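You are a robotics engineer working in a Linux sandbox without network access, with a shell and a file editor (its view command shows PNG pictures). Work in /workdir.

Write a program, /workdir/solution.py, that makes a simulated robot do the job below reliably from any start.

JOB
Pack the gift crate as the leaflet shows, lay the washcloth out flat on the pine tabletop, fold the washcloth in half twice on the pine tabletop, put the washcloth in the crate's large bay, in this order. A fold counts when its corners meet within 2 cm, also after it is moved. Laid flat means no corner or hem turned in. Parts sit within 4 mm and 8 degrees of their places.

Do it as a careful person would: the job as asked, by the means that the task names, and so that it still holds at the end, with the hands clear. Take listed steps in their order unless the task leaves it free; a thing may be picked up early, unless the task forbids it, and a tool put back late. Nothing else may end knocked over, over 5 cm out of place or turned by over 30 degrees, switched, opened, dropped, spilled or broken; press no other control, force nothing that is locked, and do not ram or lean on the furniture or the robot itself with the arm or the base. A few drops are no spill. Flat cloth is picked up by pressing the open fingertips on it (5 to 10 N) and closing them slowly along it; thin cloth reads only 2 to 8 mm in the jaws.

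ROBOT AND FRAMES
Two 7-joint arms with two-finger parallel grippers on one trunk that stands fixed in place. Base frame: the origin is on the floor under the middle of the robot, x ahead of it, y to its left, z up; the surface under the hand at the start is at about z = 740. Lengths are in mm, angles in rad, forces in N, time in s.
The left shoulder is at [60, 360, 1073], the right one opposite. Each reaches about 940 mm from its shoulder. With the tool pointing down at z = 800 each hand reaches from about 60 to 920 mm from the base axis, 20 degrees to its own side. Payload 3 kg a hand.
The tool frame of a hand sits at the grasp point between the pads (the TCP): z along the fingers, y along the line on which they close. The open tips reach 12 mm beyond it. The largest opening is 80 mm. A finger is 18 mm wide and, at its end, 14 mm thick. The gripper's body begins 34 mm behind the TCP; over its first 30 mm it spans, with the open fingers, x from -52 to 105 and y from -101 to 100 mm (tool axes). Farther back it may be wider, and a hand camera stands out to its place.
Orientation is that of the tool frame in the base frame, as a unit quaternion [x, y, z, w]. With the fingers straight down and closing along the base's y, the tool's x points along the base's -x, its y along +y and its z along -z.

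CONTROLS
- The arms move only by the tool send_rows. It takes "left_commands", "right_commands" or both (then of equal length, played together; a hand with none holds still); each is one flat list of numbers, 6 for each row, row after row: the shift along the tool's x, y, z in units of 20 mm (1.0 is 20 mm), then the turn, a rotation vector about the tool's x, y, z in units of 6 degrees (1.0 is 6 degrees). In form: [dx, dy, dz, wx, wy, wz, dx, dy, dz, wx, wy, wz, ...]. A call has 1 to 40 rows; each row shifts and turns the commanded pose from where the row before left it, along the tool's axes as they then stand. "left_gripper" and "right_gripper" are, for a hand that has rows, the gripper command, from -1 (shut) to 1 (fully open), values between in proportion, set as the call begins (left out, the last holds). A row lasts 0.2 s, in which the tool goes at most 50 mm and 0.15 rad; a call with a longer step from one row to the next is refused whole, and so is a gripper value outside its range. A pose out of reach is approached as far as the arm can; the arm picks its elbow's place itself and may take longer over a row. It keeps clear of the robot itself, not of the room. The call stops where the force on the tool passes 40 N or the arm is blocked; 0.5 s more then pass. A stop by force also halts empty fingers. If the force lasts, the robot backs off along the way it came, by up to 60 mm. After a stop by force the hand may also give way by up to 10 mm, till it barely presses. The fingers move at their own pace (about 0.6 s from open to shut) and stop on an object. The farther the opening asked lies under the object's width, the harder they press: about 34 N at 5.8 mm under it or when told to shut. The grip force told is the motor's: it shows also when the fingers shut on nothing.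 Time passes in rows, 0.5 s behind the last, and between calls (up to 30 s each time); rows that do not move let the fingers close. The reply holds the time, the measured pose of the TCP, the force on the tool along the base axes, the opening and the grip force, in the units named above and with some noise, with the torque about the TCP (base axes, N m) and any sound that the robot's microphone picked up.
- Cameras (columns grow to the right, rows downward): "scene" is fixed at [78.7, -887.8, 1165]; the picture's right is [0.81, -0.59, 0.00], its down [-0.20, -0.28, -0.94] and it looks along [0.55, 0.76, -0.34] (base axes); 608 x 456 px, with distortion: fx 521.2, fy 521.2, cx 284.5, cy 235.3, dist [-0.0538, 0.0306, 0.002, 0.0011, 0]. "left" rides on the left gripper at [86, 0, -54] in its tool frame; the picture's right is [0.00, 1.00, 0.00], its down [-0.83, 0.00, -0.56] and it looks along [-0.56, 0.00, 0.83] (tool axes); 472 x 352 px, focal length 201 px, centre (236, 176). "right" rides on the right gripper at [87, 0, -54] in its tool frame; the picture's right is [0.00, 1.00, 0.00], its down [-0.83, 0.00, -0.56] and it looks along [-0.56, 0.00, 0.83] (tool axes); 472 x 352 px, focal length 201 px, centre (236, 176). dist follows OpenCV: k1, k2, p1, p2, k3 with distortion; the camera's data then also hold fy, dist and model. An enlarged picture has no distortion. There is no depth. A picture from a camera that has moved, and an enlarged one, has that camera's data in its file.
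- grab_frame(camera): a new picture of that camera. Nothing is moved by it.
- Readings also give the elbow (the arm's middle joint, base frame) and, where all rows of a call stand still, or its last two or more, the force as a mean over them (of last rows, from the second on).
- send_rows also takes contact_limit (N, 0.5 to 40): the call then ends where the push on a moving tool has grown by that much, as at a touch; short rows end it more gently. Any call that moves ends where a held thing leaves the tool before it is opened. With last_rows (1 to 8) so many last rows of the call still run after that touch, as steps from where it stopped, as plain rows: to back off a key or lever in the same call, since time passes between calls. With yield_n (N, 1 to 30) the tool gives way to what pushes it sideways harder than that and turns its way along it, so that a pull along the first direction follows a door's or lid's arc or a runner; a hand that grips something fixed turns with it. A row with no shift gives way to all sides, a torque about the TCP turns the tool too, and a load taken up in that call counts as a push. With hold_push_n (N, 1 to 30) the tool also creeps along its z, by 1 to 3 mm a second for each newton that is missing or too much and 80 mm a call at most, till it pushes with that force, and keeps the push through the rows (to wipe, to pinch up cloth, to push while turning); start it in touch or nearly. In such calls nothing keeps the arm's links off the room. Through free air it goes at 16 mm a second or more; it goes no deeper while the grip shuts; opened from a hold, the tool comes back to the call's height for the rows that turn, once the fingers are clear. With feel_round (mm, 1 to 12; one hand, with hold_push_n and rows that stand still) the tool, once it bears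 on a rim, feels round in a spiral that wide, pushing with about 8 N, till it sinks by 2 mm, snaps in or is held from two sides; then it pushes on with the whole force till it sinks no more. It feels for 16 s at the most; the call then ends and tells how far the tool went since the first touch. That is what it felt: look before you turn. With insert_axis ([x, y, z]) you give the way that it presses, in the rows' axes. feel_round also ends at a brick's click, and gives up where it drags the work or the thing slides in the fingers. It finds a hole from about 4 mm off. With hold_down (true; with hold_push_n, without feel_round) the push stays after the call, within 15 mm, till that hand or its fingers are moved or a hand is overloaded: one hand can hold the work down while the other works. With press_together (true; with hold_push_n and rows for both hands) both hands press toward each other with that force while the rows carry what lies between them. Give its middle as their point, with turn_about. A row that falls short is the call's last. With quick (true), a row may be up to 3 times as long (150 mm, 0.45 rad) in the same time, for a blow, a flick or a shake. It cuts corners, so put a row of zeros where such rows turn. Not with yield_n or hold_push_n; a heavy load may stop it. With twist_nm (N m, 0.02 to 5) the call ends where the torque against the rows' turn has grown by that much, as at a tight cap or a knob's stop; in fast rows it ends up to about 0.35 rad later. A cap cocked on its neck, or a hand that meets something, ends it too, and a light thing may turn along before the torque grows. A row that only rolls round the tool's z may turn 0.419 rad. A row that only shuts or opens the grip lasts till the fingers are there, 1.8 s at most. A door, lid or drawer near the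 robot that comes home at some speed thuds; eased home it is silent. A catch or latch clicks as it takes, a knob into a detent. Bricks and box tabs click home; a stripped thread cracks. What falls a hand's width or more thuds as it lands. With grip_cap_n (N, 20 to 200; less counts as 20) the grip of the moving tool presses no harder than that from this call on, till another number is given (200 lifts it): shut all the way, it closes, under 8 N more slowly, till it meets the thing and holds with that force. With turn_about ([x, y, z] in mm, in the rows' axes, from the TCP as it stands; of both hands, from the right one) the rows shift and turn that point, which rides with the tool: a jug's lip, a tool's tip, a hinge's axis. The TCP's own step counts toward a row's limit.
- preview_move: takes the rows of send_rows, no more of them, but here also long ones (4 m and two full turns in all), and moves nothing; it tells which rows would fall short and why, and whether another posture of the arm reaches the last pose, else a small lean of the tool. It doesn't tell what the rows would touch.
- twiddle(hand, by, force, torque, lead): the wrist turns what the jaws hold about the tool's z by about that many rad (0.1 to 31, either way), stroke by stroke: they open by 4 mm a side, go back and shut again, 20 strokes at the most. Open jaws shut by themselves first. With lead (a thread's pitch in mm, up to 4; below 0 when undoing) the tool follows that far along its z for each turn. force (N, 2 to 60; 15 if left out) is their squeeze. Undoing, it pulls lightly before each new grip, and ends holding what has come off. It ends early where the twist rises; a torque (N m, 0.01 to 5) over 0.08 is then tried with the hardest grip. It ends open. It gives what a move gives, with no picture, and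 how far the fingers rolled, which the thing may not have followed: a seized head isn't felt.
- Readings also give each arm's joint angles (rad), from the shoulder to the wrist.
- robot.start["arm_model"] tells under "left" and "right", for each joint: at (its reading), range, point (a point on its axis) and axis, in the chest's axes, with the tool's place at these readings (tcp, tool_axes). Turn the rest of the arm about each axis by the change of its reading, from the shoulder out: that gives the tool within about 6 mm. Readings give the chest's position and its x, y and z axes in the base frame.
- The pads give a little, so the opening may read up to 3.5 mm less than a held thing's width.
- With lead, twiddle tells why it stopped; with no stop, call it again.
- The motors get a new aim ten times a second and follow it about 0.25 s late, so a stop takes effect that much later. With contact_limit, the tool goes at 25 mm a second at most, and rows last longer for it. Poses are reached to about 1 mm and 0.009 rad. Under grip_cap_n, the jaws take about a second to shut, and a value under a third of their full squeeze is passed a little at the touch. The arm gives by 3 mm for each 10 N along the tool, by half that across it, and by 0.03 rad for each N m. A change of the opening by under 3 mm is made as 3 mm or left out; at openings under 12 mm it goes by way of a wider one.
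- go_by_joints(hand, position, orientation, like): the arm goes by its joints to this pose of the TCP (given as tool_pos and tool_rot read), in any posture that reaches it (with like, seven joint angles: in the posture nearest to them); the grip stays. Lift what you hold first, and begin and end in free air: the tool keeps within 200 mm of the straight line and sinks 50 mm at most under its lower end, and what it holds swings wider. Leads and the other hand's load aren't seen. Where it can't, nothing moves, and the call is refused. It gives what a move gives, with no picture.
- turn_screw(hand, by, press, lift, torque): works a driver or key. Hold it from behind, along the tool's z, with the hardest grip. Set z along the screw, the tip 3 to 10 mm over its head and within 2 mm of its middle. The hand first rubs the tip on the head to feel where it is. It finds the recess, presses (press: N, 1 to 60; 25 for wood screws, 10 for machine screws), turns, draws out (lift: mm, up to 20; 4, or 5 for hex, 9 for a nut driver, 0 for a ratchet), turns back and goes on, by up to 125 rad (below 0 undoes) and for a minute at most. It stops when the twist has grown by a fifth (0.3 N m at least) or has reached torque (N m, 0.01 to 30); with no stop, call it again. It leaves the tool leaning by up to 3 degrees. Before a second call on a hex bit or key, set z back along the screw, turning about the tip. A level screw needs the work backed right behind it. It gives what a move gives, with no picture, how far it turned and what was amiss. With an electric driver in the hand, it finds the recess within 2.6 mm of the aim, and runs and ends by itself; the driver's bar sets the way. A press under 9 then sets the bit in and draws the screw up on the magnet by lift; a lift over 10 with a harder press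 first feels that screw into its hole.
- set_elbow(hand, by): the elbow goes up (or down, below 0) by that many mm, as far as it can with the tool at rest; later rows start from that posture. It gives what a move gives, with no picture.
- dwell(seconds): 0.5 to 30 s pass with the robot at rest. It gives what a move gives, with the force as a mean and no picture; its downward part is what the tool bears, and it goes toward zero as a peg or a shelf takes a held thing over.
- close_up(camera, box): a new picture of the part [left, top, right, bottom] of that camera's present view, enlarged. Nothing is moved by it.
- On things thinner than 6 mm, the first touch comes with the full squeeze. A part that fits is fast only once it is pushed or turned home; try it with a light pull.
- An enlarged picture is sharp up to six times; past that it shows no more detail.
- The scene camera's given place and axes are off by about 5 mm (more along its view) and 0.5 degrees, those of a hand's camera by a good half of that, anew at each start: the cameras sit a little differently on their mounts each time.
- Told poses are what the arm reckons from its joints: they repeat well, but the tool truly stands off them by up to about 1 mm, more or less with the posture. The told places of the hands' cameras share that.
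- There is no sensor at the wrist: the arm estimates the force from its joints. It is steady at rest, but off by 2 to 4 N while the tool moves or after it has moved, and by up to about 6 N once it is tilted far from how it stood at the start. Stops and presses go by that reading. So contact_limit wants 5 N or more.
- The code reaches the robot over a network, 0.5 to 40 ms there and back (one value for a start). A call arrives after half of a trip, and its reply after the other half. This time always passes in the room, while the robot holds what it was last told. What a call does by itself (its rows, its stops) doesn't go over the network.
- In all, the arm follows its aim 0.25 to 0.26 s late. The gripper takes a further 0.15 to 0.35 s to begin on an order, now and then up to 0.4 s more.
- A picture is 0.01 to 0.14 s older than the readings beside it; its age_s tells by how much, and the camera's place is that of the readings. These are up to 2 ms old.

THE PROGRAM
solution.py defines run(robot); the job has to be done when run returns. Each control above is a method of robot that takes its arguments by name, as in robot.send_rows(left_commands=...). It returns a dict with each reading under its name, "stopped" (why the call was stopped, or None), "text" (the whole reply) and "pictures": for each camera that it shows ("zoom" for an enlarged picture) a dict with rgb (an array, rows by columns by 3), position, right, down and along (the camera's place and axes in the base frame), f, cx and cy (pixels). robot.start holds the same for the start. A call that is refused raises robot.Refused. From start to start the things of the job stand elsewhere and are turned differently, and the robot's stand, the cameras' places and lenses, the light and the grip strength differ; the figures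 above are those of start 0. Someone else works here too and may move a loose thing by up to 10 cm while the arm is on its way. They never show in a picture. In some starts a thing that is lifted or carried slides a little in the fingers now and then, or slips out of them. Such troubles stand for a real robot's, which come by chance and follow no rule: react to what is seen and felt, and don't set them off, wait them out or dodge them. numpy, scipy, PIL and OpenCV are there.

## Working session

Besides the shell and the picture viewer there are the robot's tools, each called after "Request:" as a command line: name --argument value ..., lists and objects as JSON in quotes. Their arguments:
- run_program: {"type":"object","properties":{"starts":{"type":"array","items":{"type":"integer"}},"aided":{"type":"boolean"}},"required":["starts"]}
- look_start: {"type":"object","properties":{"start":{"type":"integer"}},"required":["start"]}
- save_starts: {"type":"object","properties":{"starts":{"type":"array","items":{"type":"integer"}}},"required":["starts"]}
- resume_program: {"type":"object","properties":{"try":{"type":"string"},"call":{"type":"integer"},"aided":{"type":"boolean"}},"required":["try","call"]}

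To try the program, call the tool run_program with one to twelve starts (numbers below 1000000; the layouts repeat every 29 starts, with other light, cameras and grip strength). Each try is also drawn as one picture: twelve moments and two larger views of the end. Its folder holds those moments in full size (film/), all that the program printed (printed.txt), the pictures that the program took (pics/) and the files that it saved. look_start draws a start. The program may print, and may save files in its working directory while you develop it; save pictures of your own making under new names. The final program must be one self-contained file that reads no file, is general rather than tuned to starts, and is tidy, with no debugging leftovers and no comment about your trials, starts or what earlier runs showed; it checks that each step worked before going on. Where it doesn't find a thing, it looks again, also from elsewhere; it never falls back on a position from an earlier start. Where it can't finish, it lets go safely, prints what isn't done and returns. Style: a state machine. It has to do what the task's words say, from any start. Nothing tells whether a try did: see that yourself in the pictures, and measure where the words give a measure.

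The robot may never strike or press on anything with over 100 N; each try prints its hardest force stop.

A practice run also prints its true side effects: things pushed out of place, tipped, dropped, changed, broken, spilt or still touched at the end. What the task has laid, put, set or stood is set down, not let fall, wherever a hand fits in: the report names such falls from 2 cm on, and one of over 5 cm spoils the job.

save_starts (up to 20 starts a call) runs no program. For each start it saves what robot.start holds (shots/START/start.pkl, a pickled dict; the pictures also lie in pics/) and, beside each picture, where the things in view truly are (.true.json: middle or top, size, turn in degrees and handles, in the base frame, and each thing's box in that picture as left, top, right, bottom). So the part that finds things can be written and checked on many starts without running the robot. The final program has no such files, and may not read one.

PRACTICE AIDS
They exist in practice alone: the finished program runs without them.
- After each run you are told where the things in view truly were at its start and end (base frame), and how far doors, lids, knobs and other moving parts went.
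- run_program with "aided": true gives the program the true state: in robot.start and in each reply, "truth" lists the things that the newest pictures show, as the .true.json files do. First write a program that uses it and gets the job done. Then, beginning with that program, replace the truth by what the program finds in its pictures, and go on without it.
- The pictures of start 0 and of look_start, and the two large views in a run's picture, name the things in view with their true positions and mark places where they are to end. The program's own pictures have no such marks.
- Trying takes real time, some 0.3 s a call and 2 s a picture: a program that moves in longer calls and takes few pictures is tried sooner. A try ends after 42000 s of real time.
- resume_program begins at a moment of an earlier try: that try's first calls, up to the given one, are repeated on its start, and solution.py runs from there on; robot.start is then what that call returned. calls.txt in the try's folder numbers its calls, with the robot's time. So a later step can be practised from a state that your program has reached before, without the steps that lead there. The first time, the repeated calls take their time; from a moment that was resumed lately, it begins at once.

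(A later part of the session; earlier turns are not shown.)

```bash
cd /workdir; cat src/i_job.py src/g_shape.py
```

```text
# ---------------------------------------------------------------- the state machine

class Job:
    """Each state is a method that returns the next state. Trouble in one leads to its recovery, a few times at most."""
    STEPS = "pack the crate", "lay the washcloth flat", "fold it once", "fold it twice", "put it in the bay"

    def __init__(self, robot):
        self.robot, self.arms = robot, Arms(robot)
        self.scene = Scene(self.arms)
        self.packer, self.folder = Packer(self.scene), Folder(self.scene)
        self.shape = None       # the washcloth as last seen
        self.steps_done = 0

    def run(self):
        recovery = {
            self.find_crate: (self.find_crate, 5), self.find_parts: (self.find_crate, 3),
            self.pick: (self.put_back, 14), self.carry: (self.put_back, 12), self.insert: (self.put_back, 10),
            self.put_back: (self.find_crate, 5), self.check_crate: (self.find_crate, 3),
            self.spread: (self.free_hands, 8),
        }
        troubles, state = collections.Counter(), self.find_crate
        while state:
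            try:
                state = state()
            except (Trouble, self.robot.Refused) as trouble:
                print(f"{state.__name__}: {trouble}")
                troubles[state] += 1
                fallback, most = recovery.get(state, (self.free_hands, 4))
                state = fallback if troubles[state] <= most else self.give_up
        undone = self.STEPS[self.steps_done:]
        print("Not done: " + ", ".join(undone) if undone else "The job is done.")

    def find_crate(self):
        scene = self.scene
        views = [scene.find_crate(), self.arms.look("left")]
        if scene.table is None:
            scene.calibrate("right")
            scene.find_bounds(views + scene.survey()[0])
        else:
            scene.view_of("right", scene.crate.insert_hull(), 0, 220)
            if not scene.sight_crate("right", 7.0):
                raise Trouble("the crate does not show clearly")
        if "left" not in scene.calibrated:
            scene.calibrate("left")
            scene.sight_left_edge()
        return self.find_parts

    def find_parts(self):
        self.scene.find_parts()
        return self.pick

    def pick(self):
        self.packer.plan()
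        self.packer.pick()
        return self.carry

    def carry(self):
        self.packer.carry()
        return self.insert

    def insert(self):
        self.packer.insert()
        return self.pick if self.packer.next_part() else self.check_crate

    def put_back(self):
        self.packer.put_back()
        return self.find_crate

    def confirm(self, step, worked=True):
        """Count the step as done, and those after it as still to do."""
        self.steps_done = self.STEPS.index(step) + bool(worked)
        if not worked:
            raise Trouble(f"it did not work to {step}")

    def check_crate(self):
        self.packer.check_seats()
        self.confirm("pack the crate")
        self.scene.park("right")
        return self.spread

    def spread(self):
        self.steps_done = 1
        self.folder.spread(self.shape or self.folder.survey())
        self.shape = self.folder.smooth()
        self.confirm("lay the washcloth flat", self.shape.is_flat())
        return self.fold_once

    def fold_once(self):
        self.folder.fold_once(self.shape)
        self.shape = self.folder.survey(6.0)
        self.confirm("fold it once", self.shape.is_strip())
        return self.fold_twice

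    def fold_twice(self):
        self.folder.fold_twice(self.shape)
        self.shape = self.folder.survey(15.0)
        self.confirm("fold it twice", self.shape.is_packet())
        return self.stow

    def stow(self):
        self.folder.stow(self.shape)
        self.shape = self.folder.view_bay()
        self.confirm("put it in the bay", self.shape.is_packet() and self.folder.in_bay(self.shape))
        return self.finish

    def free_hands(self):
        """Let go of the washcloth and go on from the shape that it has."""
        self.folder.let_go()
        self.shape = self.folder.survey(6.0)
        if self.shape.is_flat():
            self.confirm("lay the washcloth flat")
            return self.fold_once
        if self.steps_done >= 3 and self.shape.is_strip():
            return self.fold_twice
        return self.stow if self.steps_done >= 4 and self.shape.is_packet() else self.spread

    def give_up(self):
        with contextlib.suppress(Trouble, self.robot.Refused):
            self.folder.let_go() if self.steps_done else self.packer.put_back()
        return self.finish

    def finish(self):
        for hand in HANDS:
            with contextlib.suppress(Trouble, self.robot.Refused):
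                self.scene.park(hand)


def run(robot):
    Job(robot).run()


# ---------------------------------------------------------------- seeing the washcloth

SIDE = 297.0        # of the washcloth


def fit_line(points):
    """A point on the line through the points, its direction from the first to the last, and their scatter."""
    middle = points.mean(0)
    _, spread, axes = np.linalg.svd(points - middle, full_matrices=False)
    return middle, axes[0] * np.sign(axes[0] @ (points[-1] - points[0]) or 1.0), spread[1] / np.sqrt(len(points))


def crossing(a, b):
    return a[0] + a[1] * np.linalg.lstsq(np.column_stack([a[1], -b[1]]), b[0] - a[0], rcond=None)[0][0]


class Corner:
    """A tip of the outline. `flaw` is small for a corner of the cloth that lies free, large for the end of a crease."""

    def __init__(self, shape, index, arm=34):
        before, after = (fit_line(shape.line.take(index + side * np.arange(5, arm), 0, mode="wrap")) for side in (-1, 1))
        self.angle = (bearing(before[1]) - bearing(after[1])) % 360
        self.inward = bearing(after[1]) + self.angle / 2
        blunt = np.linalg.norm(shape.line - crossing(before, after), axis=1).min()
        self.tip = crossing(before, after) if blunt < 5 else shape.line[index]
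        fan = self.tip + np.arange(14, 40, 2.0)[:, None, None] * heading(self.inward + np.linspace(-25, 25, 9)).T
        uneven = shape.grid.read(shape.shade, fan).std()
        self.flaw = abs(self.angle - 90) / 15 + (before[2] + after[2]) / 0.8 + blunt / 2 + uneven / 0.03


class Shape:
    """The washcloth's outline on the table, counter-clockwise in steps of a millimetre."""

    def __init__(self, view, white, grid, height=3.0):
        points = grid.level(height)
        purple = view.sample(points, colours(view, white)["purple"]) * view.shows(points)
        labels, count = ndimage.label(ndimage.gaussian_filter(purple, 1.0) > 0.5)
        sizes = np.bincount(labels.ravel())[1:] * grid.step ** 2
        if not count or sizes.max() < 0.05 * SIDE ** 2:
            raise Trouble("the washcloth is not to be seen")
        mask = ndimage.binary_fill_holes(labels == 1 + np.argmax(sizes))
        self.grid, self.shade = grid, view.sample(points, tones(view, 1.5)[..., 0])
        self.area, self.middle = mask.sum() * grid.step ** 2, grid.xy[mask].mean(0)
        line = grid.to_table(cv2.findContours(np.uint8(mask), cv2.RETR_EXTERNAL, cv2.CHAIN_APPROX_NONE)[0][0][:, 0])
        line = ndimage.gaussian_filter1d(line, 1.5, axis=0, mode="wrap")
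        run = np.r_[0.0, np.cumsum(np.linalg.norm(np.diff(line, axis=0), axis=1))]
        self.line = np.column_stack([np.interp(np.arange(run[-1]), run, column) for column in line.T])

    def corners(self):
        """The tips of the outline, in its order."""
        bulge = np.roll(self.line, -14, 0) - self.line, np.roll(self.line, 14, 0) - self.line
        angle = np.degrees(np.arctan2(bulge[1][:, 1], bulge[1][:, 0]) - np.arctan2(bulge[0][:, 1], bulge[0][:, 0])) % 360
        tips = (angle < 140) & (angle == ndimage.minimum_filter1d(angle, 51, mode="wrap"))
        return [Corner(self, index) for index in np.flatnonzero(tips)]

    def quad(self):
        """The four corners of straight sides laid along the outline: near right, far right, far left, near left."""
        box = cv2.boxPoints(cv2.minAreaRect(np.float32(self.line))).astype(float)
        box = box[np.argsort([bearing(corner - box.mean(0)) for corner in box])]
        sides = []
        for a, b in zip(box, np.roll(box, -1, 0)):
            marks = np.linspace(a, b, 50)[6:-6]
            sides.append(fit_line(self.line[np.linalg.norm(self.line - marks[:, None], axis=2).argmin(1)]))
        return np.array([crossing(sides[k - 1], sides[k]) for k in range(4)])

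    def misses(self, points):
        """How far the points lie from the outline."""
        return np.linalg.norm(self.line - np.asarray(points)[:, None], axis=2).min(1)

    def corner_near(self, xy, fussiness=0.0):
        """The nearest tip, where each unit of its flaw counts as so many millimetres."""
        return min(self.corners(), key=lambda corner: np.linalg.norm(corner.tip - xy) + fussiness * corner.flaw, default=None)

    def tips(self):
        """The corners of the quad, each moved onto the outline's own tip if there is one close by."""
        found = [(xy, self.corner_near(xy)) for xy in self.quad()]
        return np.array([corner.tip if corner and np.linalg.norm(corner.tip - xy) < 16 else xy for xy, corner in found])

    def sides(self):
        """The lengths of the right, far, left and near side."""
        return np.linalg.norm(np.roll(self.quad(), -1, 0) - self.quad(), axis=1)

    def is_open(self):
        """Whether all four corners are out, though there may still be a ridge."""
        return self.area > 0.8 * SIDE ** 2 and self.misses(self.quad()).max() < 17

    def is_oblong(self, depth, width, least, most):
        """Whether it has four corners, and sides that differ from these by no less and no more than told."""
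        over = self.sides() - (depth, width, depth, width)
        return (self.misses(self.quad()).max() < 13 and least < over.min() and over.max() < most
                and abs(self.area - depth * width) < 0.035 * SIDE ** 2)

    def is_flat(self):
        return self.is_oblong(SIDE, SIDE, -11, 15)

    def is_strip(self):
        return self.is_oblong(SIDE / 2, SIDE, -13, 11)

    def is_packet(self):
        return self.is_oblong(SIDE / 2, SIDE / 2, -15, 17)

    def hem(self, failed=()):
        """The two tips most likely to be the ends of one hem, for the right hand and the left.

        Little cloth lies beyond the line between such tips. A hem that faces away from the robot is best, with the
        right hand's end the outermost on that side. `failed` are the ends of one that proved wrong.
        """
        def cost(pair):
            right, left = pair
            span, facing = np.linalg.norm(left.tip - right.tip), bearing(left.tip - right.tip) - 90
            beyond = np.max((self.line - right.tip) @ heading(facing))
            inner = min(right.tip[1] - self.line[:, 1].min(), 60.0) * (not failed)
            again = bool(failed) and all(np.linalg.norm(corner.tip - xy) < 75 for corner, xy in zip(pair, failed))
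            return (min(right.flaw, 7.0) + min(left.flaw, 7.0) + beyond / 20 + abs(wrap(facing)) / 60 + inner / 10
                    + 8 * again + 20 * (not 130 < span < SIDE + 20))

        pairs = list(itertools.permutations(self.corners(), 2))
        if not pairs:
            raise Trouble("no two corners of the washcloth show")
        return min(pairs, key=cost)
```

```bash
cd /workdir; cat src/d_plan.py src/e_scene.py src/f_pack.py
```

```text
# ---------------------------------------------------------------- planning grips and ways

def grip_pose(part, spot, yaw, pitch):
    return Pose(at(spot[:2] - heading(yaw) * part.grip_aside, spot[3] + part.grip_height), yaw, heading(yaw) * pitch)


def grips_at(hand, part, spot, bodies, play, detour=(0.0, 0.0)):
    """The grips that fit at a spot with the jaws `play` wider than the part: (pitch, width) -> [(cost, pose)]."""
    bodies = [body for body in bodies if body.distance(at(spot, 30.0)) < 200.0]
    skins = {width: Gripper(None, width + play).skin() for _, width, _ in part.grips}
    grips = {}
    for pitch, (turn, width, cost) in itertools.product(part.pitches, part.grips):
        for yaw in allowed_yaws(hand, spot, spot[2] + turn):
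            pose, skin = grip_pose(part, spot, yaw, pitch), skins[width]
            spare = min(reach_left(hand, pose), reach_left(hand, pose.shifted(np.r_[detour, 90])))
            if spare < 0:
                continue
            room = np.min(clearance(pose.place(skin), bodies) / np.where(skin[:, 2] > -34, 1.0, 2.5))
            if room > 0.5:
                total = cost + 30 * np.exp(-room / 2.5) + 6 * np.exp(-spare / 8) + abs(pitch) / 10
                grips.setdefault((pitch, width), []).append((total, pose))
    return grips


class Transfer:
    """How one hand takes a part and where it leaves it; `seat` is in the crate's frame."""
    TAKE_PLAY, LEAVE_PLAY = 16.0, 5.0
    HAND_COSTS = {"right": 0.0, "left": 6.0}

    def __init__(self, hand, part, seat, pitch, width, take, leave):
        self.hand, self.part, self.seat, self.pitch, self.width = hand, part, seat, pitch, width
        self.take, self.leave = take, leave

    @classmethod
    def best(cls, part, crate, seat, bodies):
        options = []
        for hand, extra in cls.HAND_COSTS.items():
            takes = grips_at(hand, part, part.spot, bodies, cls.TAKE_PLAY)
            leaves = grips_at(hand, part, crate.spot_of(seat), bodies, cls.LEAVE_PLAY, part.detour) if takes else {}
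            options += [(extra + a + b + abs(take.yaw - leave.yaw) / 90, (hand, part, seat, *grip, take, leave))
                        for grip in takes for a, take in takes[grip] for b, leave in leaves.get(grip, ())]
        return cls(*min(options, key=lambda option: option[0])[1]) if options else None


class Hold:
    """How a part sits in a hand: its own frame in the tool's."""

    def __init__(self, rot, pos):
        self.rot, self.pos = rot, pos

    @classmethod
    def of(cls, spot, pose):
        return cls(pose.rot.T @ about_z(spot[2]), pose.rot.T @ (at(spot, spot[3]) - pose.pos))

    def slid(self, by, turn=0.0):
        """After a shift and a turn in the part's own frame."""
        return Hold(self.rot @ about_z(turn), self.in_tool(by))

    def in_tool(self, points):
        return np.asarray(points, float) @ self.rot.T + self.pos

    def pose_for(self, spot, yaw_near):
        """The tool pose that stands the part upright at the spot."""
        rot = about_z(spot[2]) @ self.rot.T
        return Pose.from_matrix(at(spot, spot[3]) - rot @ self.pos, rot, yaw_near)


def route(start, goal, skin, bodies, room=14.0):
    """Waypoints that go up, across at the lowest height that leaves room, and down."""
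    ends = [start.pos[2] - TABLE_Z, goal.pos[2] - TABLE_Z]
    count = int(np.linalg.norm(goal.pos - start.pos) / 12 + abs(goal.yaw - start.yaw) / 7) + 2
    for height in np.arange(min(ends), max(max(ends), 300.0) + 20.0, 20.0):
        a, b = start.raised_to(max(height, ends[0])), goal.raised_to(max(height, ends[1]))
        if all(clearance(a.toward(b, share).place(skin), bodies).min() > room for share in np.linspace(0, 1, count)):
            break
    return [a] * bool(height > ends[0]) + [b] * bool(height > ends[1]) + [goal]


# ---------------------------------------------------------------- what is known of the table

class Scene:
    """What has been seen so far, and the moves that keep clear of it."""
    REST_POSES = {"left": Pose(at((450, 380), 320), 0, (-14, 0)), "right": Pose(at((420, -560), 300), 20)}

    def __init__(self, arms):
        self.arms, self.parts = arms, leaflet_parts()
        self.crate = Crate(self.parts)
        self.table = self.leaflet = self.rest = None
        self.white = {hand: np.zeros(3) for hand in HANDS}
        self.calibrated = set()

    def bodies(self, but=None):
        found = [body for body in (self.table, self.leaflet, self.rest) if body]
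        if self.crate.spot is not None:
            found += self.crate.solids() + self.crate.contents()
        return found + [solid for part in self.parts if part is not but and not part.packed and part.spot is not None
                        for solid in part.solids(part.spot)]

    def screens(self, hand, but=None):
        """What may hide an edge from a hand's camera."""
        loose = [part for part in self.parts if part is not but and (part.packed or part.spot is not None)]
        return [Gripper(self.arms.pose(hand), self.arms.gap(hand))] + [
            solid for part in loose for solid in part.solids(self.crate.spot_of(part.seat) if part.packed else part.spot)]

    def travel(self, hand, goal, load=(), **options):
        """Take a hand, and the points of its load, to a pose over everything that is in the way."""
        skin = np.vstack([Gripper(None, self.arms.gap(hand)).skin(), np.reshape(load, (-1, 3))])
        bodies = self.bodies(but=options.pop("but", None))
        for _ in range(4):      # the arm may fall a little short on the way and still reach the goal
            way = route(self.arms.pose(hand), goal, skin, bodies) if bodies else [goal]
            stopped = self.arms.move({hand: way}, **options)
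            if stopped != "out of reach":
                break
        if stopped:
            raise Trouble(f"the {hand} hand was stopped on its way: {stopped}")

    def park(self, hand):
        if np.linalg.norm(self.arms.pose(hand).pos - self.REST_POSES[hand].pos) > 20:
            self.travel(hand, self.REST_POSES[hand])
            self.arms.relax(hand)

    def view_of(self, hand, points, turn, distance, pitch=0.0, aside=(0.0, 0.0)):
        """Go and take a picture of the points; `turn` is the hand's yaw from the direction of its arm."""
        target = np.mean(points, 0) + np.r_[aside, 0.0]
        yaw = bearing(target - SHOULDER[hand]) + (turn if hand == "right" else -turn)
        self.park(other(hand))
        self.travel(hand, viewing_pose(hand, target, yaw, distance, pitch), gap=80, rest=1)
        return self.arms.look(hand, points)

    def find_crate(self):
        """Look over the table from one place after another until the insert shows."""
        grid = Grid((330, -480), (960, 380), 2.0)
        self.park("left")
        for xy in ((620, -120), (690, -20), (540, -220), (690, -260), (540, 20)):
            self.travel("right", Pose(at(xy, 340)), gap=80)
            self.arms.relax("right")
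            view = self.arms.look("right")
            spot = self.crate.find(view, grid)
            if spot is not None:
                self.crate.spot = spot
                return view
        raise Trouble("the crate is nowhere to be seen")

    def calibrate(self, hand):
        """Learn how the hand's camera sits on its mount, and what white looks like to it."""
        views, screens = [], []
        for turn, distance, aside in ((-30, 220, (-30, 50)), (0, 200, (0, -110)), (90, 220, (-110, 0)),
                                      (180, 200, (-20, 60)), (180, 220, (-30, -100))):
            aside = np.multiply(aside, (1, 1 if hand == "right" else -1))
            views.append(self.view_of(hand, self.crate.insert_hull(), turn, distance, aside=aside))
            screens.append(self.screens(hand))
        spot, mount, share = self.crate.calibrate(views, screens)
        if share < 0.6:
            raise Trouble("the pictures of the crate do not agree")
        seam = placed(strokes([(98, -85, Crate.INSERT), (98, 85, Crate.INSERT)]), spot)
        insert = np.median([view.sample(seam, tones(view)).reshape(-1, 3) for view in views], (0, 1))
        self.white[hand] = insert * [0, 1, 1] + [0.0, -0.05, 0.1]       # the insert is a little warmer than white
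        self.crate.spot, self.arms.mount[hand] = spot, mount
        self.calibrated.add(hand)

    def find_bounds(self, views):
        """The table's edges and the leaflet, from where the pine ends."""
        x, y = self.crate.spot[:2]
        views = views + [self.view_of("right", rectangle((x + 110, y + 20), (200, 200), TABLE_Z), 75, 320)]
        palettes = [colours(view, self.white["right"]) for view in views]

        def edge(low, high, axis, sign, colour="pine", slant=None):
            grid = Grid(low, high, 2.0)
            points = grid.level(0.0)
            if slant:
                points[..., 2] += (points[..., 0] - slant) / Leaflet.SLANT
            shown = mosaic(views, [np.ones_like(palette[colour]) for palette in palettes], points)
            share = mosaic(views, [palette[colour] for palette in palettes], points).sum(1 - axis)
            seen = shown.sum(1 - axis) > 10
            places = np.moveaxis(grid.xy, axis, 0)[seen, 0, axis]
            place, rise = border(places, sign * share[seen] / shown.sum(1 - axis)[seen]) if seen.any() else (0, 0)
            if rise < 0.15:
                raise Trouble("an edge of the table or the leaflet does not show")
            return place

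        near = edge((x - 350, y - 300), (x - 120, y + 400), 0, 1)
        right = edge((near + 20, y - 520), (near + 330, y - 200), 1, 1)
        left = edge((near + 20, y + 300), (near + 450, y + 650), 1, -1)
        foot = edge((x + 90, right + 50), (x + 330, right + 230), 0, -1)
        end = edge((foot + 25, right + 300), (foot + 70, right + 600), 1, -1, "white", foot)
        self.table, self.leaflet = Table(near, right, left), Leaflet(foot, end)

    def sight_left_edge(self):
        """Measure the table's left edge closely, since the fingers will work right beside it."""
        self.park("left")
        line = strokes([at((self.table.near + ahead, self.table.left), -2.0) for ahead in (20, 380)], 10.0)
        view = self.arms.look("left", line[:, 0], 20.0)
        shift, _ = fit_outline([(view, tones(view), line)], lambda trial, _, own: own + (0, trial[0], 0), [0.0], (10, 4, 2), 10.0)
        self.table.left += shift[0]

    def sight_crate(self, hand, reach=4.0, load=()):
        """Measure the crate anew from where the hand is; returns whether it stands within `reach` of where it stood."""
        view = self.arms.look(hand, self.crate.insert_hull())
        spot, share = self.crate.measure(view, lambda part: self.screens(hand, but=part) + list(load), reach)
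        if share > 0.45:
            self.crate.spot = spot
        return share > 0.45

    def floors(self, grid, part):
        """The heights at which a loose part may stand, each with where on the grid."""
        points = grid.level(0.0)
        own = own_frame(points, self.crate.spot)[..., :2]
        beside = self.table.holds(grid.xy) & (box_distance(own, Crate.HALF) > 5) & (self.leaflet.distance(points) > 0)
        if isinstance(part, Divider):
            return [(part.REST, beside), (Crate.INSERT + 3, box_distance(own - (96, 0), (45, 70)) < 0)]
        sunk = np.any([box_distance(own - middle, half, rounding) < 9 - min(part.half)
                       for middle, half, rounding in self.crate.pockets()], 0)
        return [(0.0, beside), (Crate.FLOOR, box_distance(own - Crate.BAY, Crate.BAY_HALF) < -5), (part.seat[3], sunk),
                (Crate.INSERT, (box_distance(own - (98, 0), (60, 98)) < 0) & ~sunk)]

    def survey(self, beside=-245.0):
        """Two pictures of the table to one side of the crate, and the grid that they cover."""
        middle = self.crate.spot[:2] + (-20, beside)
        area = np.vstack([rectangle(middle, (215, 135), TABLE_Z + height) for height in (0, 50)])
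        views = [self.view_of("right", area, 80 * (beside < 0), 340, -15, (aside, 0)) for aside in (60, -70)]
        return views, Grid(middle - (290, 200), middle + (290, 200), 2.0)

    def find_parts(self):
        """Look for the loose parts to the crate's right, in it and to its left, till all are found beyond doubt."""
        best = {part: (0.6, None) for part in self.parts if not part.packed}
        last = next(iter(best)).spot
        for beside in sorted((-245.0, 0.0, 240.0), key=lambda y: y if last is None else abs(self.crate.spot[1] + y - last[1])):
            views, grid = self.survey(beside)
            palettes = [colours(view, self.white["right"]) for view in views]
            for part in [part for part in best if best[part][0] < 1]:
                far = 0.0 if part.spot is None else np.linalg.norm(grid.xy - part.spot[:2], axis=-1)
                for floor, allowed in self.floors(grid, part):
                    score, spot = part.find(views, palettes, grid, floor, allowed * (1 - 0.35 * ramp(far, 110, 150)))
                    if score > best[part][0]:
                        spot, share = part.measure(views, spot)
                        best[part] = max(best[part], (min(score, share / 0.3), spot), key=lambda found: found[0])
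            if all(score >= 1 for score, _ in best.values()):
                break
        for part, (_, spot) in best.items():
            if spot is None:
                raise Trouble(f"the {part.name} is nowhere to be seen")
            part.spot = spot


# ---------------------------------------------------------------- packing the crate

class Packer:
    """The steps that bring one part after another to its seat."""
    GRIP_N, SQUEEZE = 30, 6.5       # jaws told to shut all the way would shoot a slipping ball off
    SEARCH = [np.zeros(2)] * 2 + [radius * heading(angle) for radius, step in ((1.3, 90), (2.5, 45))
                                  for angle in range(0, 360, step)]
    WAITING_PLACE = np.r_[Crate.BAY, 0.0, Crate.FLOOR]

    def __init__(self, scene):
        self.scene, self.arms, self.crate = scene, scene.arms, scene.crate
        self.move = self.hold = None
        self.doubted = None     # the part for whose sake the crate was last looked for anew

    def next_part(self):
        return next((part for part in self.scene.parts if not part.packed), None)

    def plan(self):
        """Choose hand and grip; a part that no grip can both take and seat is stood in the large bay first."""
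        part = self.next_part()
        bodies = self.scene.bodies(but=part)
        self.move = (Transfer.best(part, self.crate, part.seat, bodies)
                     or Transfer.best(part, self.crate, self.WAITING_PLACE, bodies))
        if not self.move:
            raise Trouble(f"no grip fits the {part.name}")
        self.scene.park(other(self.move.hand))

    def sight_part(self):
        """Measure the part anew from just above it."""
        part, hand = self.move.part, self.move.hand
        view = self.arms.look(hand, placed(part.hull(15.0), part.spot))
        spot, share = part.measure([view], part.spot, self.scene.screens(hand, but=part), (7.0, 4.0, 2.0, 1.2))
        moved = np.linalg.norm(spot[:2] - part.spot[:2]) + abs(spot[2] - part.spot[2]) / 3
        if moved > 8 or share < 0.25 or part.shows_at(view, colours(view, self.scene.white[hand]), spot) < 0.25:
            raise Trouble(f"the {part.name} is not where it was")
        part.spot = spot

    def take_pose(self):
        part, yaw = self.move.part, self.move.take.yaw
        if len(part.yaws) > 1:
            yaw += wrap(part.spot[2] - yaw, 90)
        return grip_pose(part, part.spot, yaw, self.move.pitch)

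    def pick(self):
        part, hand, arms = self.move.part, self.move.hand, self.arms
        above = self.take_pose().raised_to(part.spot[3] + part.height + 32)
        self.scene.travel(hand, above, gap=self.move.width + Transfer.TAKE_PLAY, rest=1)
        self.sight_part()
        if isinstance(part, Divider):
            self.scene.rest = Solid(np.r_[part.spot[:3], 0.0], (0, 0), (70, 20), 19.0)
        take = self.take_pose()
        if arms.move({hand: [take.raised_to(part.spot[3] + part.height + 20), take]}, step=5, contact_limit=9):
            raise Trouble(f"the fingers met something above the {part.name}")
        arms.wait(hand, gap=self.move.width - self.SQUEEZE, grip_cap_n=self.GRIP_N)
        self.hold = Hold(Hold.of(part.spot, take).rot, Hold.of(part.spot, arms.pose(hand)).pos * [1, 0, 1])
        self.check_grip()

    def holding(self):
        return self.hold is not None and -4.5 < self.arms.gap(self.move.hand) - self.move.width < 3.0

    def check_grip(self):
        if not self.holding():
            raise Trouble(f"the {self.move.part.name} is not in the jaws")

    def held(self, points):
        """Points of the held part in the base frame."""
        return self.arms.pose(self.move.hand).place(self.hold.in_tool(points))

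    def held_spot(self):
        foot, ahead = self.held([(0, 0, 0), (1, 0, 0)])
        return np.r_[foot[:2], bearing(ahead - foot), foot[2] - TABLE_Z]

    def pose_over(self, spot, height, like):
        """The pose near `like` that holds the part upright over the spot, with its foot at this height."""
        yaw = bearing((like.rot @ self.hold.rot)[:, 0])
        if len(self.move.part.yaws) > 1:
            yaw += wrap(spot[2] - yaw, 180)
        return self.hold.pose_for(np.r_[spot[:2], yaw, height], like.yaw)

    def seat_pose(self, height, offset=(0.0, 0.0)):
        return self.pose_over(self.crate.spot_of(self.move.seat + np.r_[offset, 0.0, 0.0]), height, self.move.leave)

    def carry_to(self, pose):
        part = self.move.part
        self.scene.travel(self.move.hand, pose, self.hold.in_tool(part.hull()), but=part, step=30, rest=1)
        self.check_grip()

    def carry(self):
        part, hand = self.move.part, self.move.hand
        self.arms.move({hand: self.arms.pose(hand).shifted(UP * 22)}, step=11)
        self.check_grip()
        if isinstance(part, Divider):
            self.sight_divider()
        self.carry_to(self.seat_pose(Crate.RIM + 16))
        if not self.scene.sight_crate(hand, load=part.solids(self.held_spot())) and part is not self.doubted:
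            self.doubted = part
            raise Trouble("the crate does not show where it was")

    def sight_divider(self):
        """Its slot leaves it a millimetre, so see how it sits in the jaws, with one end over the white insert."""
        part, hand = self.move.part, self.move.hand
        side = np.sign(self.hold.rot[0, 0])
        self.carry_to(self.seat_pose(Crate.RIM + 16, np.multiply(part.detour, (1, np.sign(heading(self.move.leave.yaw)[1])))))
        view = self.arms.look(hand, self.held(rectangle((side * (part.half[0] - 6), 0), (18, 9), part.SHOULDER)))
        along, across = part.end_offset(view, self.held, side)
        turn = side * across / (part.half[0] - part.grip_aside)
        self.hold = self.hold.slid((along / 2, -side * part.grip_aside * turn, 0.0), np.degrees(turn))

    def lower(self, pose):
        """Feel down toward the pose; returns how high the part's foot then is."""
        self.arms.move({self.move.hand: pose}, step=3, contact_limit=8)
        return self.held_spot()[3]

    def insert(self):
        part, hand, seat = self.move.part, self.move.hand, self.move.seat
        hover = (part.mouth if seat is part.seat else seat[3]) + 12
        for attempt, offset in enumerate(self.SEARCH):
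            self.arms.move({hand: self.seat_pose(hover, offset)}, step=8)
            depth = self.lower(self.seat_pose(seat[3] - 6, offset))
            self.check_grip()
            if depth < seat[3] - 4:
                break       # nothing is under it
            if depth < seat[3] + (8.5 if attempt else 2):       # it may have slid down in the jaws
                self.release()
                part.spot, part.packed = self.crate.spot_of(seat), seat is part.seat
                return
            if isinstance(part, Divider) and 14 < depth < Crate.INSERT - 5:
                break       # one end has caught and turned it in the jaws
            hover = depth + 12
        raise Trouble(f"the {part.name} does not go in")

    def release(self):
        part, hand = self.move.part, self.move.hand
        self.arms.wait(hand, gap=max(self.move.width + Transfer.LEAVE_PLAY, 13.0))
        self.hold = None
        self.arms.move({hand: self.arms.pose(hand).shifted(UP * (part.height - part.grip_height + 32))}, step=15)

    def put_back(self):
        """Stand what the hand still holds where it was taken from, and lift the hand clear."""
        if self.move is None:
            return
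        part, hand = self.move.part, self.move.hand
        try:
            if self.holding():
                self.carry_to(self.pose_over(part.spot, part.spot[3] + 30, self.move.take))
                self.lower(self.pose_over(part.spot, part.spot[3] - 8, self.move.take))
        finally:
            if self.hold is not None:
                if self.holding():
                    self.lower(self.arms.pose(hand).raised_to(part.grip_height - 4))
                part.spot = np.r_[self.held_spot()[:3], part.spot[3]]
                self.release()
            self.move = None

    def check_seats(self):
        """See that every packed part stands in its seat; one that does not counts as loose again."""
        scene = self.scene
        area = np.vstack([self.crate.insert_hull(), self.crate.insert_hull() + UP * 60])
        views = [scene.view_of("right", area, turn, 240) for turn in (170, 20)]
        scene.sight_crate("right", 7.0)
        palettes = [colours(view, scene.white["right"]) for view in views]
        for part in scene.parts:
            seat = self.crate.spot_of(part.seat)
            part.packed = max(part.shows_at(view, palette, seat) for view, palette in zip(views, palettes)) > 0.3
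        if self.next_part():
            raise Trouble(f"the {self.next_part().name} is not in its seat")
```

```bash
cd /workdir; cat dev/v1.py; cat dev/lg.sh dev/tro.sh dev/sum.sh; cat dev/ed.py; ls runs; ls runs/021* | head -30
```

```text
def cloth_only(J):
    def skip():
        for p in J.scene.parts: p.packed=True
        J.confirm("pack the crate"); J.scene.park("right"); return J.spread
    skip.__name__='skip'; J.find_parts=skip
def variant(J,n):
    cloth_only(J)
    v={58:'Q1',112:'Q2',121:'Q3',122:'Q1',131:'Q2',117:'Q1',125:'Q2',128:'A',73:'AS',118:'AS',124:'Q3S',126:'Q4'}[n]; print('VARIANT',v)
    tail=((10,138,10),(-75,100,25),(-122,55,30),(-136,35,30)); head=((122,45,-75),(80,92,-50),(25,150,-10))
    if 'Q1' in v: Folder.FLIP=head+((-62,225,30),(-62,226,30),(-62,225,30))+tail
    if 'Q2' in v: Folder.FLIP=head+((-90,255,30),(-90,256,30),(-90,255,30))+tail
    if 'Q3' in v: Folder.FLIP=head+((-100,262,20),(-125,295,30),(-125,296,30),(-115,275,30),(-85,245,30))+tail
    if 'Q4' in v: Folder.FLIP=head+((-40,180,25),(-110,215,40),(-110,216,40),(-50,170,30))+tail
    if 'S' in v:
        f=J.folder.fold_once
        def g(shape):
            t=Shape.tips; Shape.tips=lambda s:t(s)+[(-10,0),(-10,0),(10,0),(10,0)]
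            try: f(shape)
            finally: Shape.tips=t
        J.folder.fold_once=g
#!/bin/bash
# lg.sh RUN START from to [w] : calls from..to
awk -v a=$3 -v b=$4 '/^  #[0-9]+ /{n=substr($1,2)+0} n>=a && n<=b' runs/$1_start$2/printed.txt | grep -vE 'close_up|grab_frame' | sed 's/STOP stopped in row \([0-9]*\) ([a-z ]*): the force on the tool changed.*/TOUCH/; s/contact_limit=//; s/  */ /g; s/crate divider/div/; s/pine gift //' | cut -c1-${5:-130}
#!/bin/bash
for d in runs/$1_*; do echo -n "${d#*start}: "; grep -E '^[a-z_]+: |CRASH' $d/printed.txt | sed 's/the //g; s/was stopped on its way/stopped/; s/stopped in row [0-9]* ([a-z ]*)//' | cut -c1-${2:-62} | uniq -c | sed 's/^ *1 //; s/^ *//' | tr '\n' ';' | cut -c1-420; echo; done
#!/bin/bash
# usage: sum.sh run regex width
for d in runs/$1_*; do echo -n "${d#*start}: "; grep -E "$2" $d/printed.txt | sed 's/np.float64//g; s/SURVEY \[\[.*\]\]/S/; s/, /,/g; s/\.0\b//g; s/  */ /g' | cut -c1-${3:-100} | tr '\n' ';'; echo; done
def edit(name,*pairs):
    import glob
    f=glob.glob(f'/workdir/src/{name}_*.py')[0] if len(name)==1 else name; s=open(f).read()
    for p in pairs:
        if len(p)==2:
            assert s.count(p[0])==1,(name,s.count(p[0]),p[0][:70]); s=s.replace(*p)
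        else:
            assert s.count(p[0])==1,(name,s.count(p[0]),p[0][:70]); a=s.index(p[0]); b=s.index(p[1],a+1) if p[1] else len(s); s=s[:a]+p[2]+s[b:]
    open(f,'w').write(s)
003_start0
004_start0
005_start0
005_start15
006_start0
006_start1
006_start2
006_start3
006_start5
006_start6
007_start0
007_start1
007_start12
007_start18
007_start19
007_start27
007_start29
007_start3
007_start30
007_start32
007_start41
007_start47
008_start0
008_start1
008_start12
008_start15
008_start18
008_start19
008_start2
008_start27
008_start3
008_start5
009_start0
009_start1
009_start12
009_start15
009_start17
009_start18
009_start19
009_start2
009_start21
009_start27
009_start3
009_start5
010_start0
010_start1
010_start13
010_start14
010_start15
010_start19
010_start2
010_start20
010_start25
010_start4
010_start7
010_start9
011_start0
011_start1
011_start14
011_start15
011_start2
011_start25
012_start0
012_start1
012_start12
012_start15
012_start17
012_start18
012_start19
012_start2
012_start21
012_start27
012_start3
012_start5
013_start58
013_start59
013_start60
013_start61
013_start63
013_start70
013_start73
013_start75
013_start76
013_start77
013_start79
013_start85
014_start76
015_start76
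016_start76
017_start76
018_start101
018_start102
018_start104
018_start108
018_start109
018_start112
018_start113
018_start115
018_start58
018_start88
018_start90
018_start94
019_start101
019_start102
019_start104
019_start108
019_start109
019_start112
019_start113
019_start115
019_start58
019_start88
019_start90
019_start94
020_start112
020_start117
020_start118
020_start121
020_start122
020_start124
020_start125
020_start126
020_start127
020_start128
020_start131
020_start58
021_start112
021_start117
021_start118
021_start121
021_start122
021_start124
021_start125
021_start126
021_start128
021_start131
021_start58
021_start73
runs/021_start112:
c003.pkl
c004.pkl
c006.pkl
c008.pkl
c010.pkl
c012.pkl
c014.pkl
c016.pkl
c018.pkl
c020.pkl
c023.pkl
c025.pkl
c027.pkl
c029.pkl
c031.pkl
c033.pkl
c035.pkl
c036.pkl
c042.pkl
c043.pkl
c060.pkl
c061.pkl
c062.pkl
c067.pkl
c068.pkl
c074.pkl
c075.pkl
c087.pkl
c088.pkl
```

```bash
cd /workdir; cat dev/hook.py | head -120; dev/lg.sh 021 112 34 110 150 | head -90
```

```text
np.set_printoptions(precision=1,suppress=True,linewidth=170,legacy='1.25')
import functools,traceback
def _wrap(cls,name,after=None,before=None):
    f=getattr(cls,name)
    @functools.wraps(f)
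    def g(s,*a,**k):
        if before: before(s,*a)
        r=f(s,*a,**k)
        if after: after(s,r,*a)
        return r
    setattr(cls,name,g)
def side(R,c,r=190):
    v=View(R.start['pictures']['scene']); px=v.pixels(c); s=r*v.f/np.linalg.norm(c-v.pos)
    try: R.close_up(camera='scene',box=[int(max(0,px[0]-s)),int(max(0,px[1]-s*.75)),int(min(607,px[0]+s)),int(min(455,px[1]+s*.75))])
    except R.Refused: pass
_O=[]
def cloth_log(R,tag,pic=True):
    t=R.truth.get('washcloth')
    if not t: return
    if pic: side(R,np.array(t['centre']),170); t=R.truth['washcloth']
    c=np.array(t['own_corners'])
    if tag=='FOLD1' or not _O:
        o=np.argsort(c[:,1]); _O[:]=sorted(o[:2],key=lambda i:c[i,2])+sorted(o[2:],key=lambda i:-c[i,2])
    c=c[_O]; I=lambda a:str(np.round(a).astype(int).tolist()).replace(' ','')
    if tag=='FOLD1': print(tag,I(c[1]-c[0]),I(c[2]-c[3]),'top',t['top_z']-740)
    elif tag=='FLAT': print(tag,t['lies_open'],t['top_z']-740)
    else: print(tag,I(c[1:]-c[0]),'max %.0f'%np.linalg.norm(c[:,None,:2]-c[:,:2],axis=2).max(),'top',t['top_z']-740)
_wrap(Packer,'plan',lambda s,r:print('PLAN',s.move.part.name,s.move.hand,s.move.pitch,s.move.width,round(s.move.take.yaw),round(s.move.leave.yaw),s.move.seat is s.move.part.seat))
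_wrap(Packer,'lower',lambda s,r,*a:print('DEPTH',s.move.part.name,round(r,1)))
_wrap(Part,'measure',lambda s,r,*a:print('  meas',s.name,a[1],r[0],round(r[1],2)))
_wrap(Part,'shows_at',lambda s,r,*a:print('  shows',s.name,round(float(r),2)))
_wrap(Crate,'measure',lambda s,r,*a:print('  crate',r[0],round(r[1],2)))
_wrap(Crate,'calibrate',lambda s,r,*a:print('CAL',r[0],r[1][:3],np.degrees(r[1][3:]),round(r[2],2)))
_wrap(Divider,'end_offset',lambda s,r,*a:print('END',r))
_wrap(Scene,'sight_left_edge',lambda s,r,*a:print('BOUNDS',np.array(list(vars(s.table).values())+list(vars(s.leaflet).values()))))
_wrap(Cloth,'survey',lambda s,r,*a:print('SHAPE %.2f'%(r.area/SIDE**2),r.sides().round(),r.misses(r.quad()).round()))
_wrap(Cloth,'corner_at',lambda s,r,*a:print('  corner',r))
_wrap(Folder,"view_bay",lambda s,r,*a:print("INBAY %.2f"%(r.area/SIDE**2),r.sides().round(),r.misses(r.quad()).round(),s.in_bay(r)))
_wrap(Cloth,'check_hold',before=lambda s,hands,*a:print('HOLD',[s.arms.gap(h) for h in hands]))
_wrap(Cloth,'grip_faces',before=lambda s,x,n:n==4 and cloth_log(s.arms.robot,'TWIST',False))
_wrap(Job,'confirm',before=lambda s,step,*a:Job.STEPS.index(step) and cloth_log(s.robot,(0,'FLAT','FOLD1','FOLD2','BAY')[Job.STEPS.index(step)]))
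def variant(J,n): pass
def run(robot):
    try:
        J=Job(Tracer(robot)); variant(J,_start_no()); J.run()
    except Exception: print('CRASH',traceback.format_exc())
    finally: print('CPU',round(_tm.process_time())); _pad()
 #34 t49.0 L[8] [703.9,370.3,1058.5] y0.1 l[-14.4,-0.0] F[-1.5,0.6,1.4] g80.1 
SHAPE 0.39 [155. 247. 239. 266.] [20. 46. 1. 54.]
 #37 t53.0 L[16] [700.8,243.8,840.1] y-103.4 l[-0.2,-0.1] F[-2.1,3.0,-1.2] g3.4 
 #38 t54.3 L[4] [700.0,242.9,761.1] y-103.2 l[-0.1,-0.1] F[-0.8,4.2,0.3] g3.4 
 cloth [[725,491,743],[634,425,743],[693,221,743],[820,410,743]] 0.41 792.0 
 ~ leaflet [972, 140, 531] y-90 t0
 #39 t55.6 L[4] [700.6,243.4,756.5] y-103.2 l[0.2,-0.0] F[-2.2,3.2,1.9] g3.4 hold_push_n=5
 cloth [[725,491,743],[634,425,743],[693,221,742],[820,410,743]] 0.41 792.0 
 #40 t58.5 L[12] [543.6,254.2,756.3] y-114.9 l[0.3,-0.2] F[2.0,1.0,5.8] g3.4 hold_push_n=5
 cloth [[728,480,744],[630,431,743],[532,234,742],[801,358,744]] 0.47 789.0 
 #41 t63.0 L[20] [703.7,369.0,1056.4] y0.1 l[-14.5,0.2] F[-2.3,1.7,0.8] g80.1 
 cloth [[728,480,743],[630,431,743],[531,238,743],[801,358,744]] 0.47 788.0 
SHAPE 0.46 [322. 233. 260. 122.] [27. 12. 25. 12.]
 #44 t65.2 L[6] [776.2,365.9,842.0] y-16.4 l[0.2,0.1] F[-4.6,1.6,0.7] g66.0 
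 #45 t66.5 L[4] [775.5,365.0,757.0] y-16.4 l[-0.0,-0.2] F[-1.1,0.4,0.9] g66.0 
 #46 t67.8 L[4] [775.6,365.2,755.6] y-16.4 l[-0.0,-0.2] F[-2.7,0.9,3.5] g66.0 hold_push_n=5
 cloth [[728,480,743],[630,431,743],[531,238,743],[801,359,744]] 0.48 788.0 
 #47 t73.8 L[1] [776.5,365.6,755.4] y-16.3 l[-0.2,-0.3] F[-2.9,2.3,4.5] g4.4 hold_push_n=5 grip_cap_n=200
 cloth [[737,467,744],[630,431,743],[563,229,743],[798,364,764]] 0.43 787.0 
HOLD [4.4]
 #48 t75.1 L[4] [766.4,377.5,786.4] y-16.7 l[0.0,-27.7] F[-1.4,3.7,2.0] g4.2 
 cloth [[736,472,744],[630,431,743],[562,229,743],[789,382,791]] 0.44 791.0 
 #49 t79.8 R[20] [546.3,259.4,840.0] y56.3 l[2.4,3.9] F[-0.5,-1.6,1.3] g64.0 
 cloth [[736,472,744],[630,431,743],[562,229,743],[788,382,790]] 0.44 790.0 
 #50 t81.1 R[4] [546.8,259.6,758.4] y56.3 l[2.6,3.9] F[0.2,-0.8,1.6] g64.0 
 cloth [[736,472,744],[630,431,743],[561,229,742],[788,383,790]] 0.44 790.0 
 #51 t82.5 R[4] [546.9,259.6,756.5] y56.3 l[2.7,3.9] F[-0.3,-0.9,3.7] g64.0 hold_push_n=5
 cloth [[736,472,744],[630,431,743],[561,229,741],[788,383,790]] 0.44 790.0 
 #52 t84.4 R[1] [547.9,259.7,756.7] y56.1 l[2.8,4.1] F[-0.4,0.0,4.4] g4.2 hold_push_n=5 grip_cap_n=200
 cloth [[736,472,744],[630,431,743],[537,246,741],[788,382,790]] 0.38 790.0 
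HOLD [4.2]
 #53 t88.0 L[15] [552.4,479.5,1075.1] y45.0 l[-0.2,-0.3] F[-1.0,0.5,0.0] g4.2 R[15] [552.3,250.2,1072.3] y135.4 l[6.9,7.1] F[1.2,-0.3,-0.2] g3.4 
 cloth [[596,515,811],[534,245,802],[564,241,1058],[561,501,1079]] 0.21 1079.0 
 #54 t89.2 L[3] [553.5,490.8,1075.1] y45.3 l[-0.4,0.1] F[-1.4,1.7,-0.1] g4.2 R[3] [552.7,239.4,1075.0] y135.0 l[3.7,3.6] F[0.5,-0.4,0.2] g3.4 8
 cloth [[598,511,809],[533,240,803],[564,230,1060],[562,512,1079]] 0.18 1079.0 
HOLD [4.2, 3.4]
 #55 t96.3 L[29] [661.1,489.0,792.4] y45.0 l[0.0,0.0] F[-3.1,4.2,0.5] g4.2 R[29] [659.7,241.0,792.5] y135.1 l[14.0,14.0] F[-0.3,-0.6,-0.1] g3.1 
 cloth [[502,527,654],[480,235,651],[673,233,778],[669,511,796]] 0.62 796.0 
 #56 t98.0 L[2] [661.2,489.1,792.4] y45.2 l[0.1,0.0] F[-2.1,3.8,1.0] g80.1 R[2] [660.1,241.3,792.3] y135.1 l[14.2,14.1] F[-0.3,-0.9,0.7] g79.6 
 cloth [[489,525,645],[472,238,644],[686,231,743],[687,521,743]] 0.67 749.0 
 #57 t99.5 L[5] [672.3,490.0,899.7] y45.3 l[0.1,0.0] F[-2.2,0.4,-0.7] g80.1 R[5] [670.7,240.9,899.4] y135.1 l[15.5,15.5] F[-0.2,0.4,0.5] g79.6 
 cloth [[490,525,645],[475,237,644],[686,231,743],[687,521,743]] 0.67 749.0 
 #58 t104.9 R[19] [418.2,-558.3,1037.7] y19.9 l[-0.1,0.3] F[-0.3,0.4,0.3] g79.6 
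 #59 t107.4 L[10] [703.6,369.8,1059.6] y0.2 l[-14.0,-0.1] F[-2.1,0.7,1.2] g80.1 
SHAPE 0.63 [191. 291. 189. 283.] [0. 3. 3. 2.]
FLAT 0.67 9.0
spread: it did not work to lay the washcloth flat
 #63 t109.8 L[2] [703.5,369.9,1059.6] y0.3 l[-14.0,-0.2] F[-2.2,0.7,1.2] g60.1 R[2] [417.3,-559.1,1037.7] y19.9 l[-0.1,0.3] F[0.8,1.1,0.2] g59.5 
 #64 t110.7 L[2] [711.1,370.5,1088.8] y0.3 l[-14.0,-0.2] F[-1.9,2.4,0.5] g60.1 R[2] [416.4,-560.7,1067.4] y19.9 l[-0.1,0.3] F[0.7,-0.8,0.3] g59.5 
 #65 t111.4 R[1] [420.4,-559.8,1040.9] y19.9 l[0.1,-0.1] F[-0.4,-0.2,1.2] g59.5 
 #66 t112.9 L[3] [703.8,370.0,1059.7] y0.3 l[-14.0,-0.2] F[-1.1,1.6,1.0] g80.1 
SHAPE 0.62 [190. 289. 188. 281.] [0. 3. 3. 2.]
 #69 t117.8 L[19] [510.6,249.3,839.6] y-133.0 l[0.3,-0.1] F[-0.4,2.6,-0.4] g3.4 
 #70 t119.1 L[4] [511.2,249.2,761.1] y-133.3 l[0.2,-0.2] F[0.1,1.4,0.5] g3.4 
 cloth [[490,525,645],[465,239,645],[686,231,743],[687,521,743]] 0.68 749.0 
 #71 t120.4 L[4] [510.9,249.3,757.0] y-133.3 l[0.2,-0.2] F[-0.4,2.1,1.9] g3.4 hold_push_n=5
 cloth [[489,523,643],[466,237,652],[686,231,743],[687,521,743]] 0.69 749.0 
 #72 t121.6 L[3] [542.2,255.2,756.8] y-114.7 l[-0.4,0.2] F[-3.9,0.3,2.8] g3.4 hold_push_n=5
 cloth [[507,504,632],[479,215,681],[686,231,743],[682,525,743]] 0.68 757.0 
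 #73 t126.1 L[20] [703.0,369.1,1058.3] y-0.1 l[-13.8,-0.2] F[-1.4,0.3,-2.0] g80.1 
 cloth [[492,513,632],[474,232,643],[686,231,743],[681,525,743]] 0.68 748.0 
SHAPE 0.63 [193. 297. 184. 286.] [1. 3. 1. 1.]
 #76 t129.0 L[8] [666.0,247.3,839.2] y-42.9 l[-0.2,0.2] F[-1.0,-0.2,1.0] g66.0 
 #77 t130.3 L[4] [666.3,247.5,758.6] y-42.7 l[-0.2,0.1] F[-1.2,1.2,1.0] g66.0 
 cloth [[491,513,632],[475,232,643],[686,231,743],[681,525,743]] 0.68 748.0 
 #78 t131.6 L[4] [666.0,247.4,755.7] y-42.7 l[-0.2,0.1] F[-1.3,2.0,2.7] g66.0 hold_push_n=5
 #79 t134.5 L[1] [666.5,246.9,755.2] y-42.5 l[-0.2,0.4] F[-0.1,2.1,5.1] g4.7 hold_push_n=5 grip_cap_n=200
 cloth [[500,508,631],[475,217,667],[686,232,765],[683,505,743]] 0.63 765.0 
HOLD [4.7]
 #80 t136.1 L[4] [662.9,262.2,786.0] y-42.4 l[0.2,-28.2] F[-2.5,4.1,0.9] g4.7 
 cloth [[498,510,631],[476,219,662],[682,254,802],[683,505,743]] 0.62 802.0 
 #81 t141.7 R[20] [510.3,231.4,842.7] y46.5 l[0.1,-0.2] F[1.0,-0.6,1.4] g63.4 TXT right hand out of reach,approached as far as the arm can: row 20 (ro
 cloth [[497,510,631],[477,219,662],[682,253,801],[683,505,743]] 0.62 801.0 
spread: a move with the washcloth fell short: out of reach
 #82 t144.2 L[2] [663.2,261.2,786.0] y-42.4 l[0.5,-28.2] F[-2.1,1.2,0.4] g60.3 R[2] [508.8,232.1,841.6] y46.5 l[0.1,-0.2] F[1.0,-0.7,1.4] g59.5 
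 cloth [[492,514,632],[479,233,634],[671,214,759],[683,505,743]] 0.64 759.0 
 #83 t145.3 L[3] [663.5,275.9,899.8] y-42.4 l[0.5,-28.1] F[-1.2,0.3,0.4] g60.3 R[3] [508.3,232.8,898.8] y46.5 l[0.1,-0.2] F[1.1,-1.0,-0.8] g59.5 
 #84 t149.9 R[18] [422.2,-561.3,1040.2] y20.1 l[0.1,-0.1] F[1.3,-0.7,0.9] g59.5 
 #85 t152.6 L[11] [703.3,370.2,1059.7] y-0.1 l[-14.0,0.0] F[-1.9,1.8,0.3] g80.1 
 #86 t154.4 L[0] [703.5,370.6,1059.9] y-0.2 l[-14.1,0.0] F[-2.5,1.8,-0.9] g80.1 hand=left position=[703.3,370.2,1059.7] like=[-0.178,0.679,0.45,1.377,
SHAPE 0.60 [170. 291. 189. 291.] [1. 6. 3. 3.]
 #89 t158.0 L[9] [655.7,228.3,839.5] y-50.1 l[0.1,0.2] F[-1.8,2.2,0.4] g3.9 
 #90 t159.3 L[4] [655.1,229.6,761.3] y-50.1 l[0.1,-0.3] F[-1.7,1.3,-1.0] g3.9 
 cloth [[492,514,632],[479,233,634],[672,214,745],[683,505,743]] 0.65 750.0 
 #91 t160.6 L[4] [655.9,229.5,755.9] y-50.1 l[0.2,-0.2] F[-3.8,2.0,2.2] g3.9 hold_push_n=5
 cloth [[492,514,632],[479,233,634],[673,214,742],[683,505,743]] 0.65 750.0 
 #92 t162.9 L[9] [543.4,254.1,756.2] y-115.2 l[0.3,-0.2] F[0.7,1.4,5.8] g3.9 hold_push_n=5
 cloth [[491,547,628],[482,267,576],[536,232,742],[669,481,743]] 0.48 775.0 
 #93 t167.4 L[20] [704.2,371.1,1055.2] y0.2 l[-14.7,0.1] F[-1.6,1.8,2.2] g80.1 
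 cloth [[526,549,6],[417,351,4],[568,199,4],[555,448,3]] 0.39 47.0 
```

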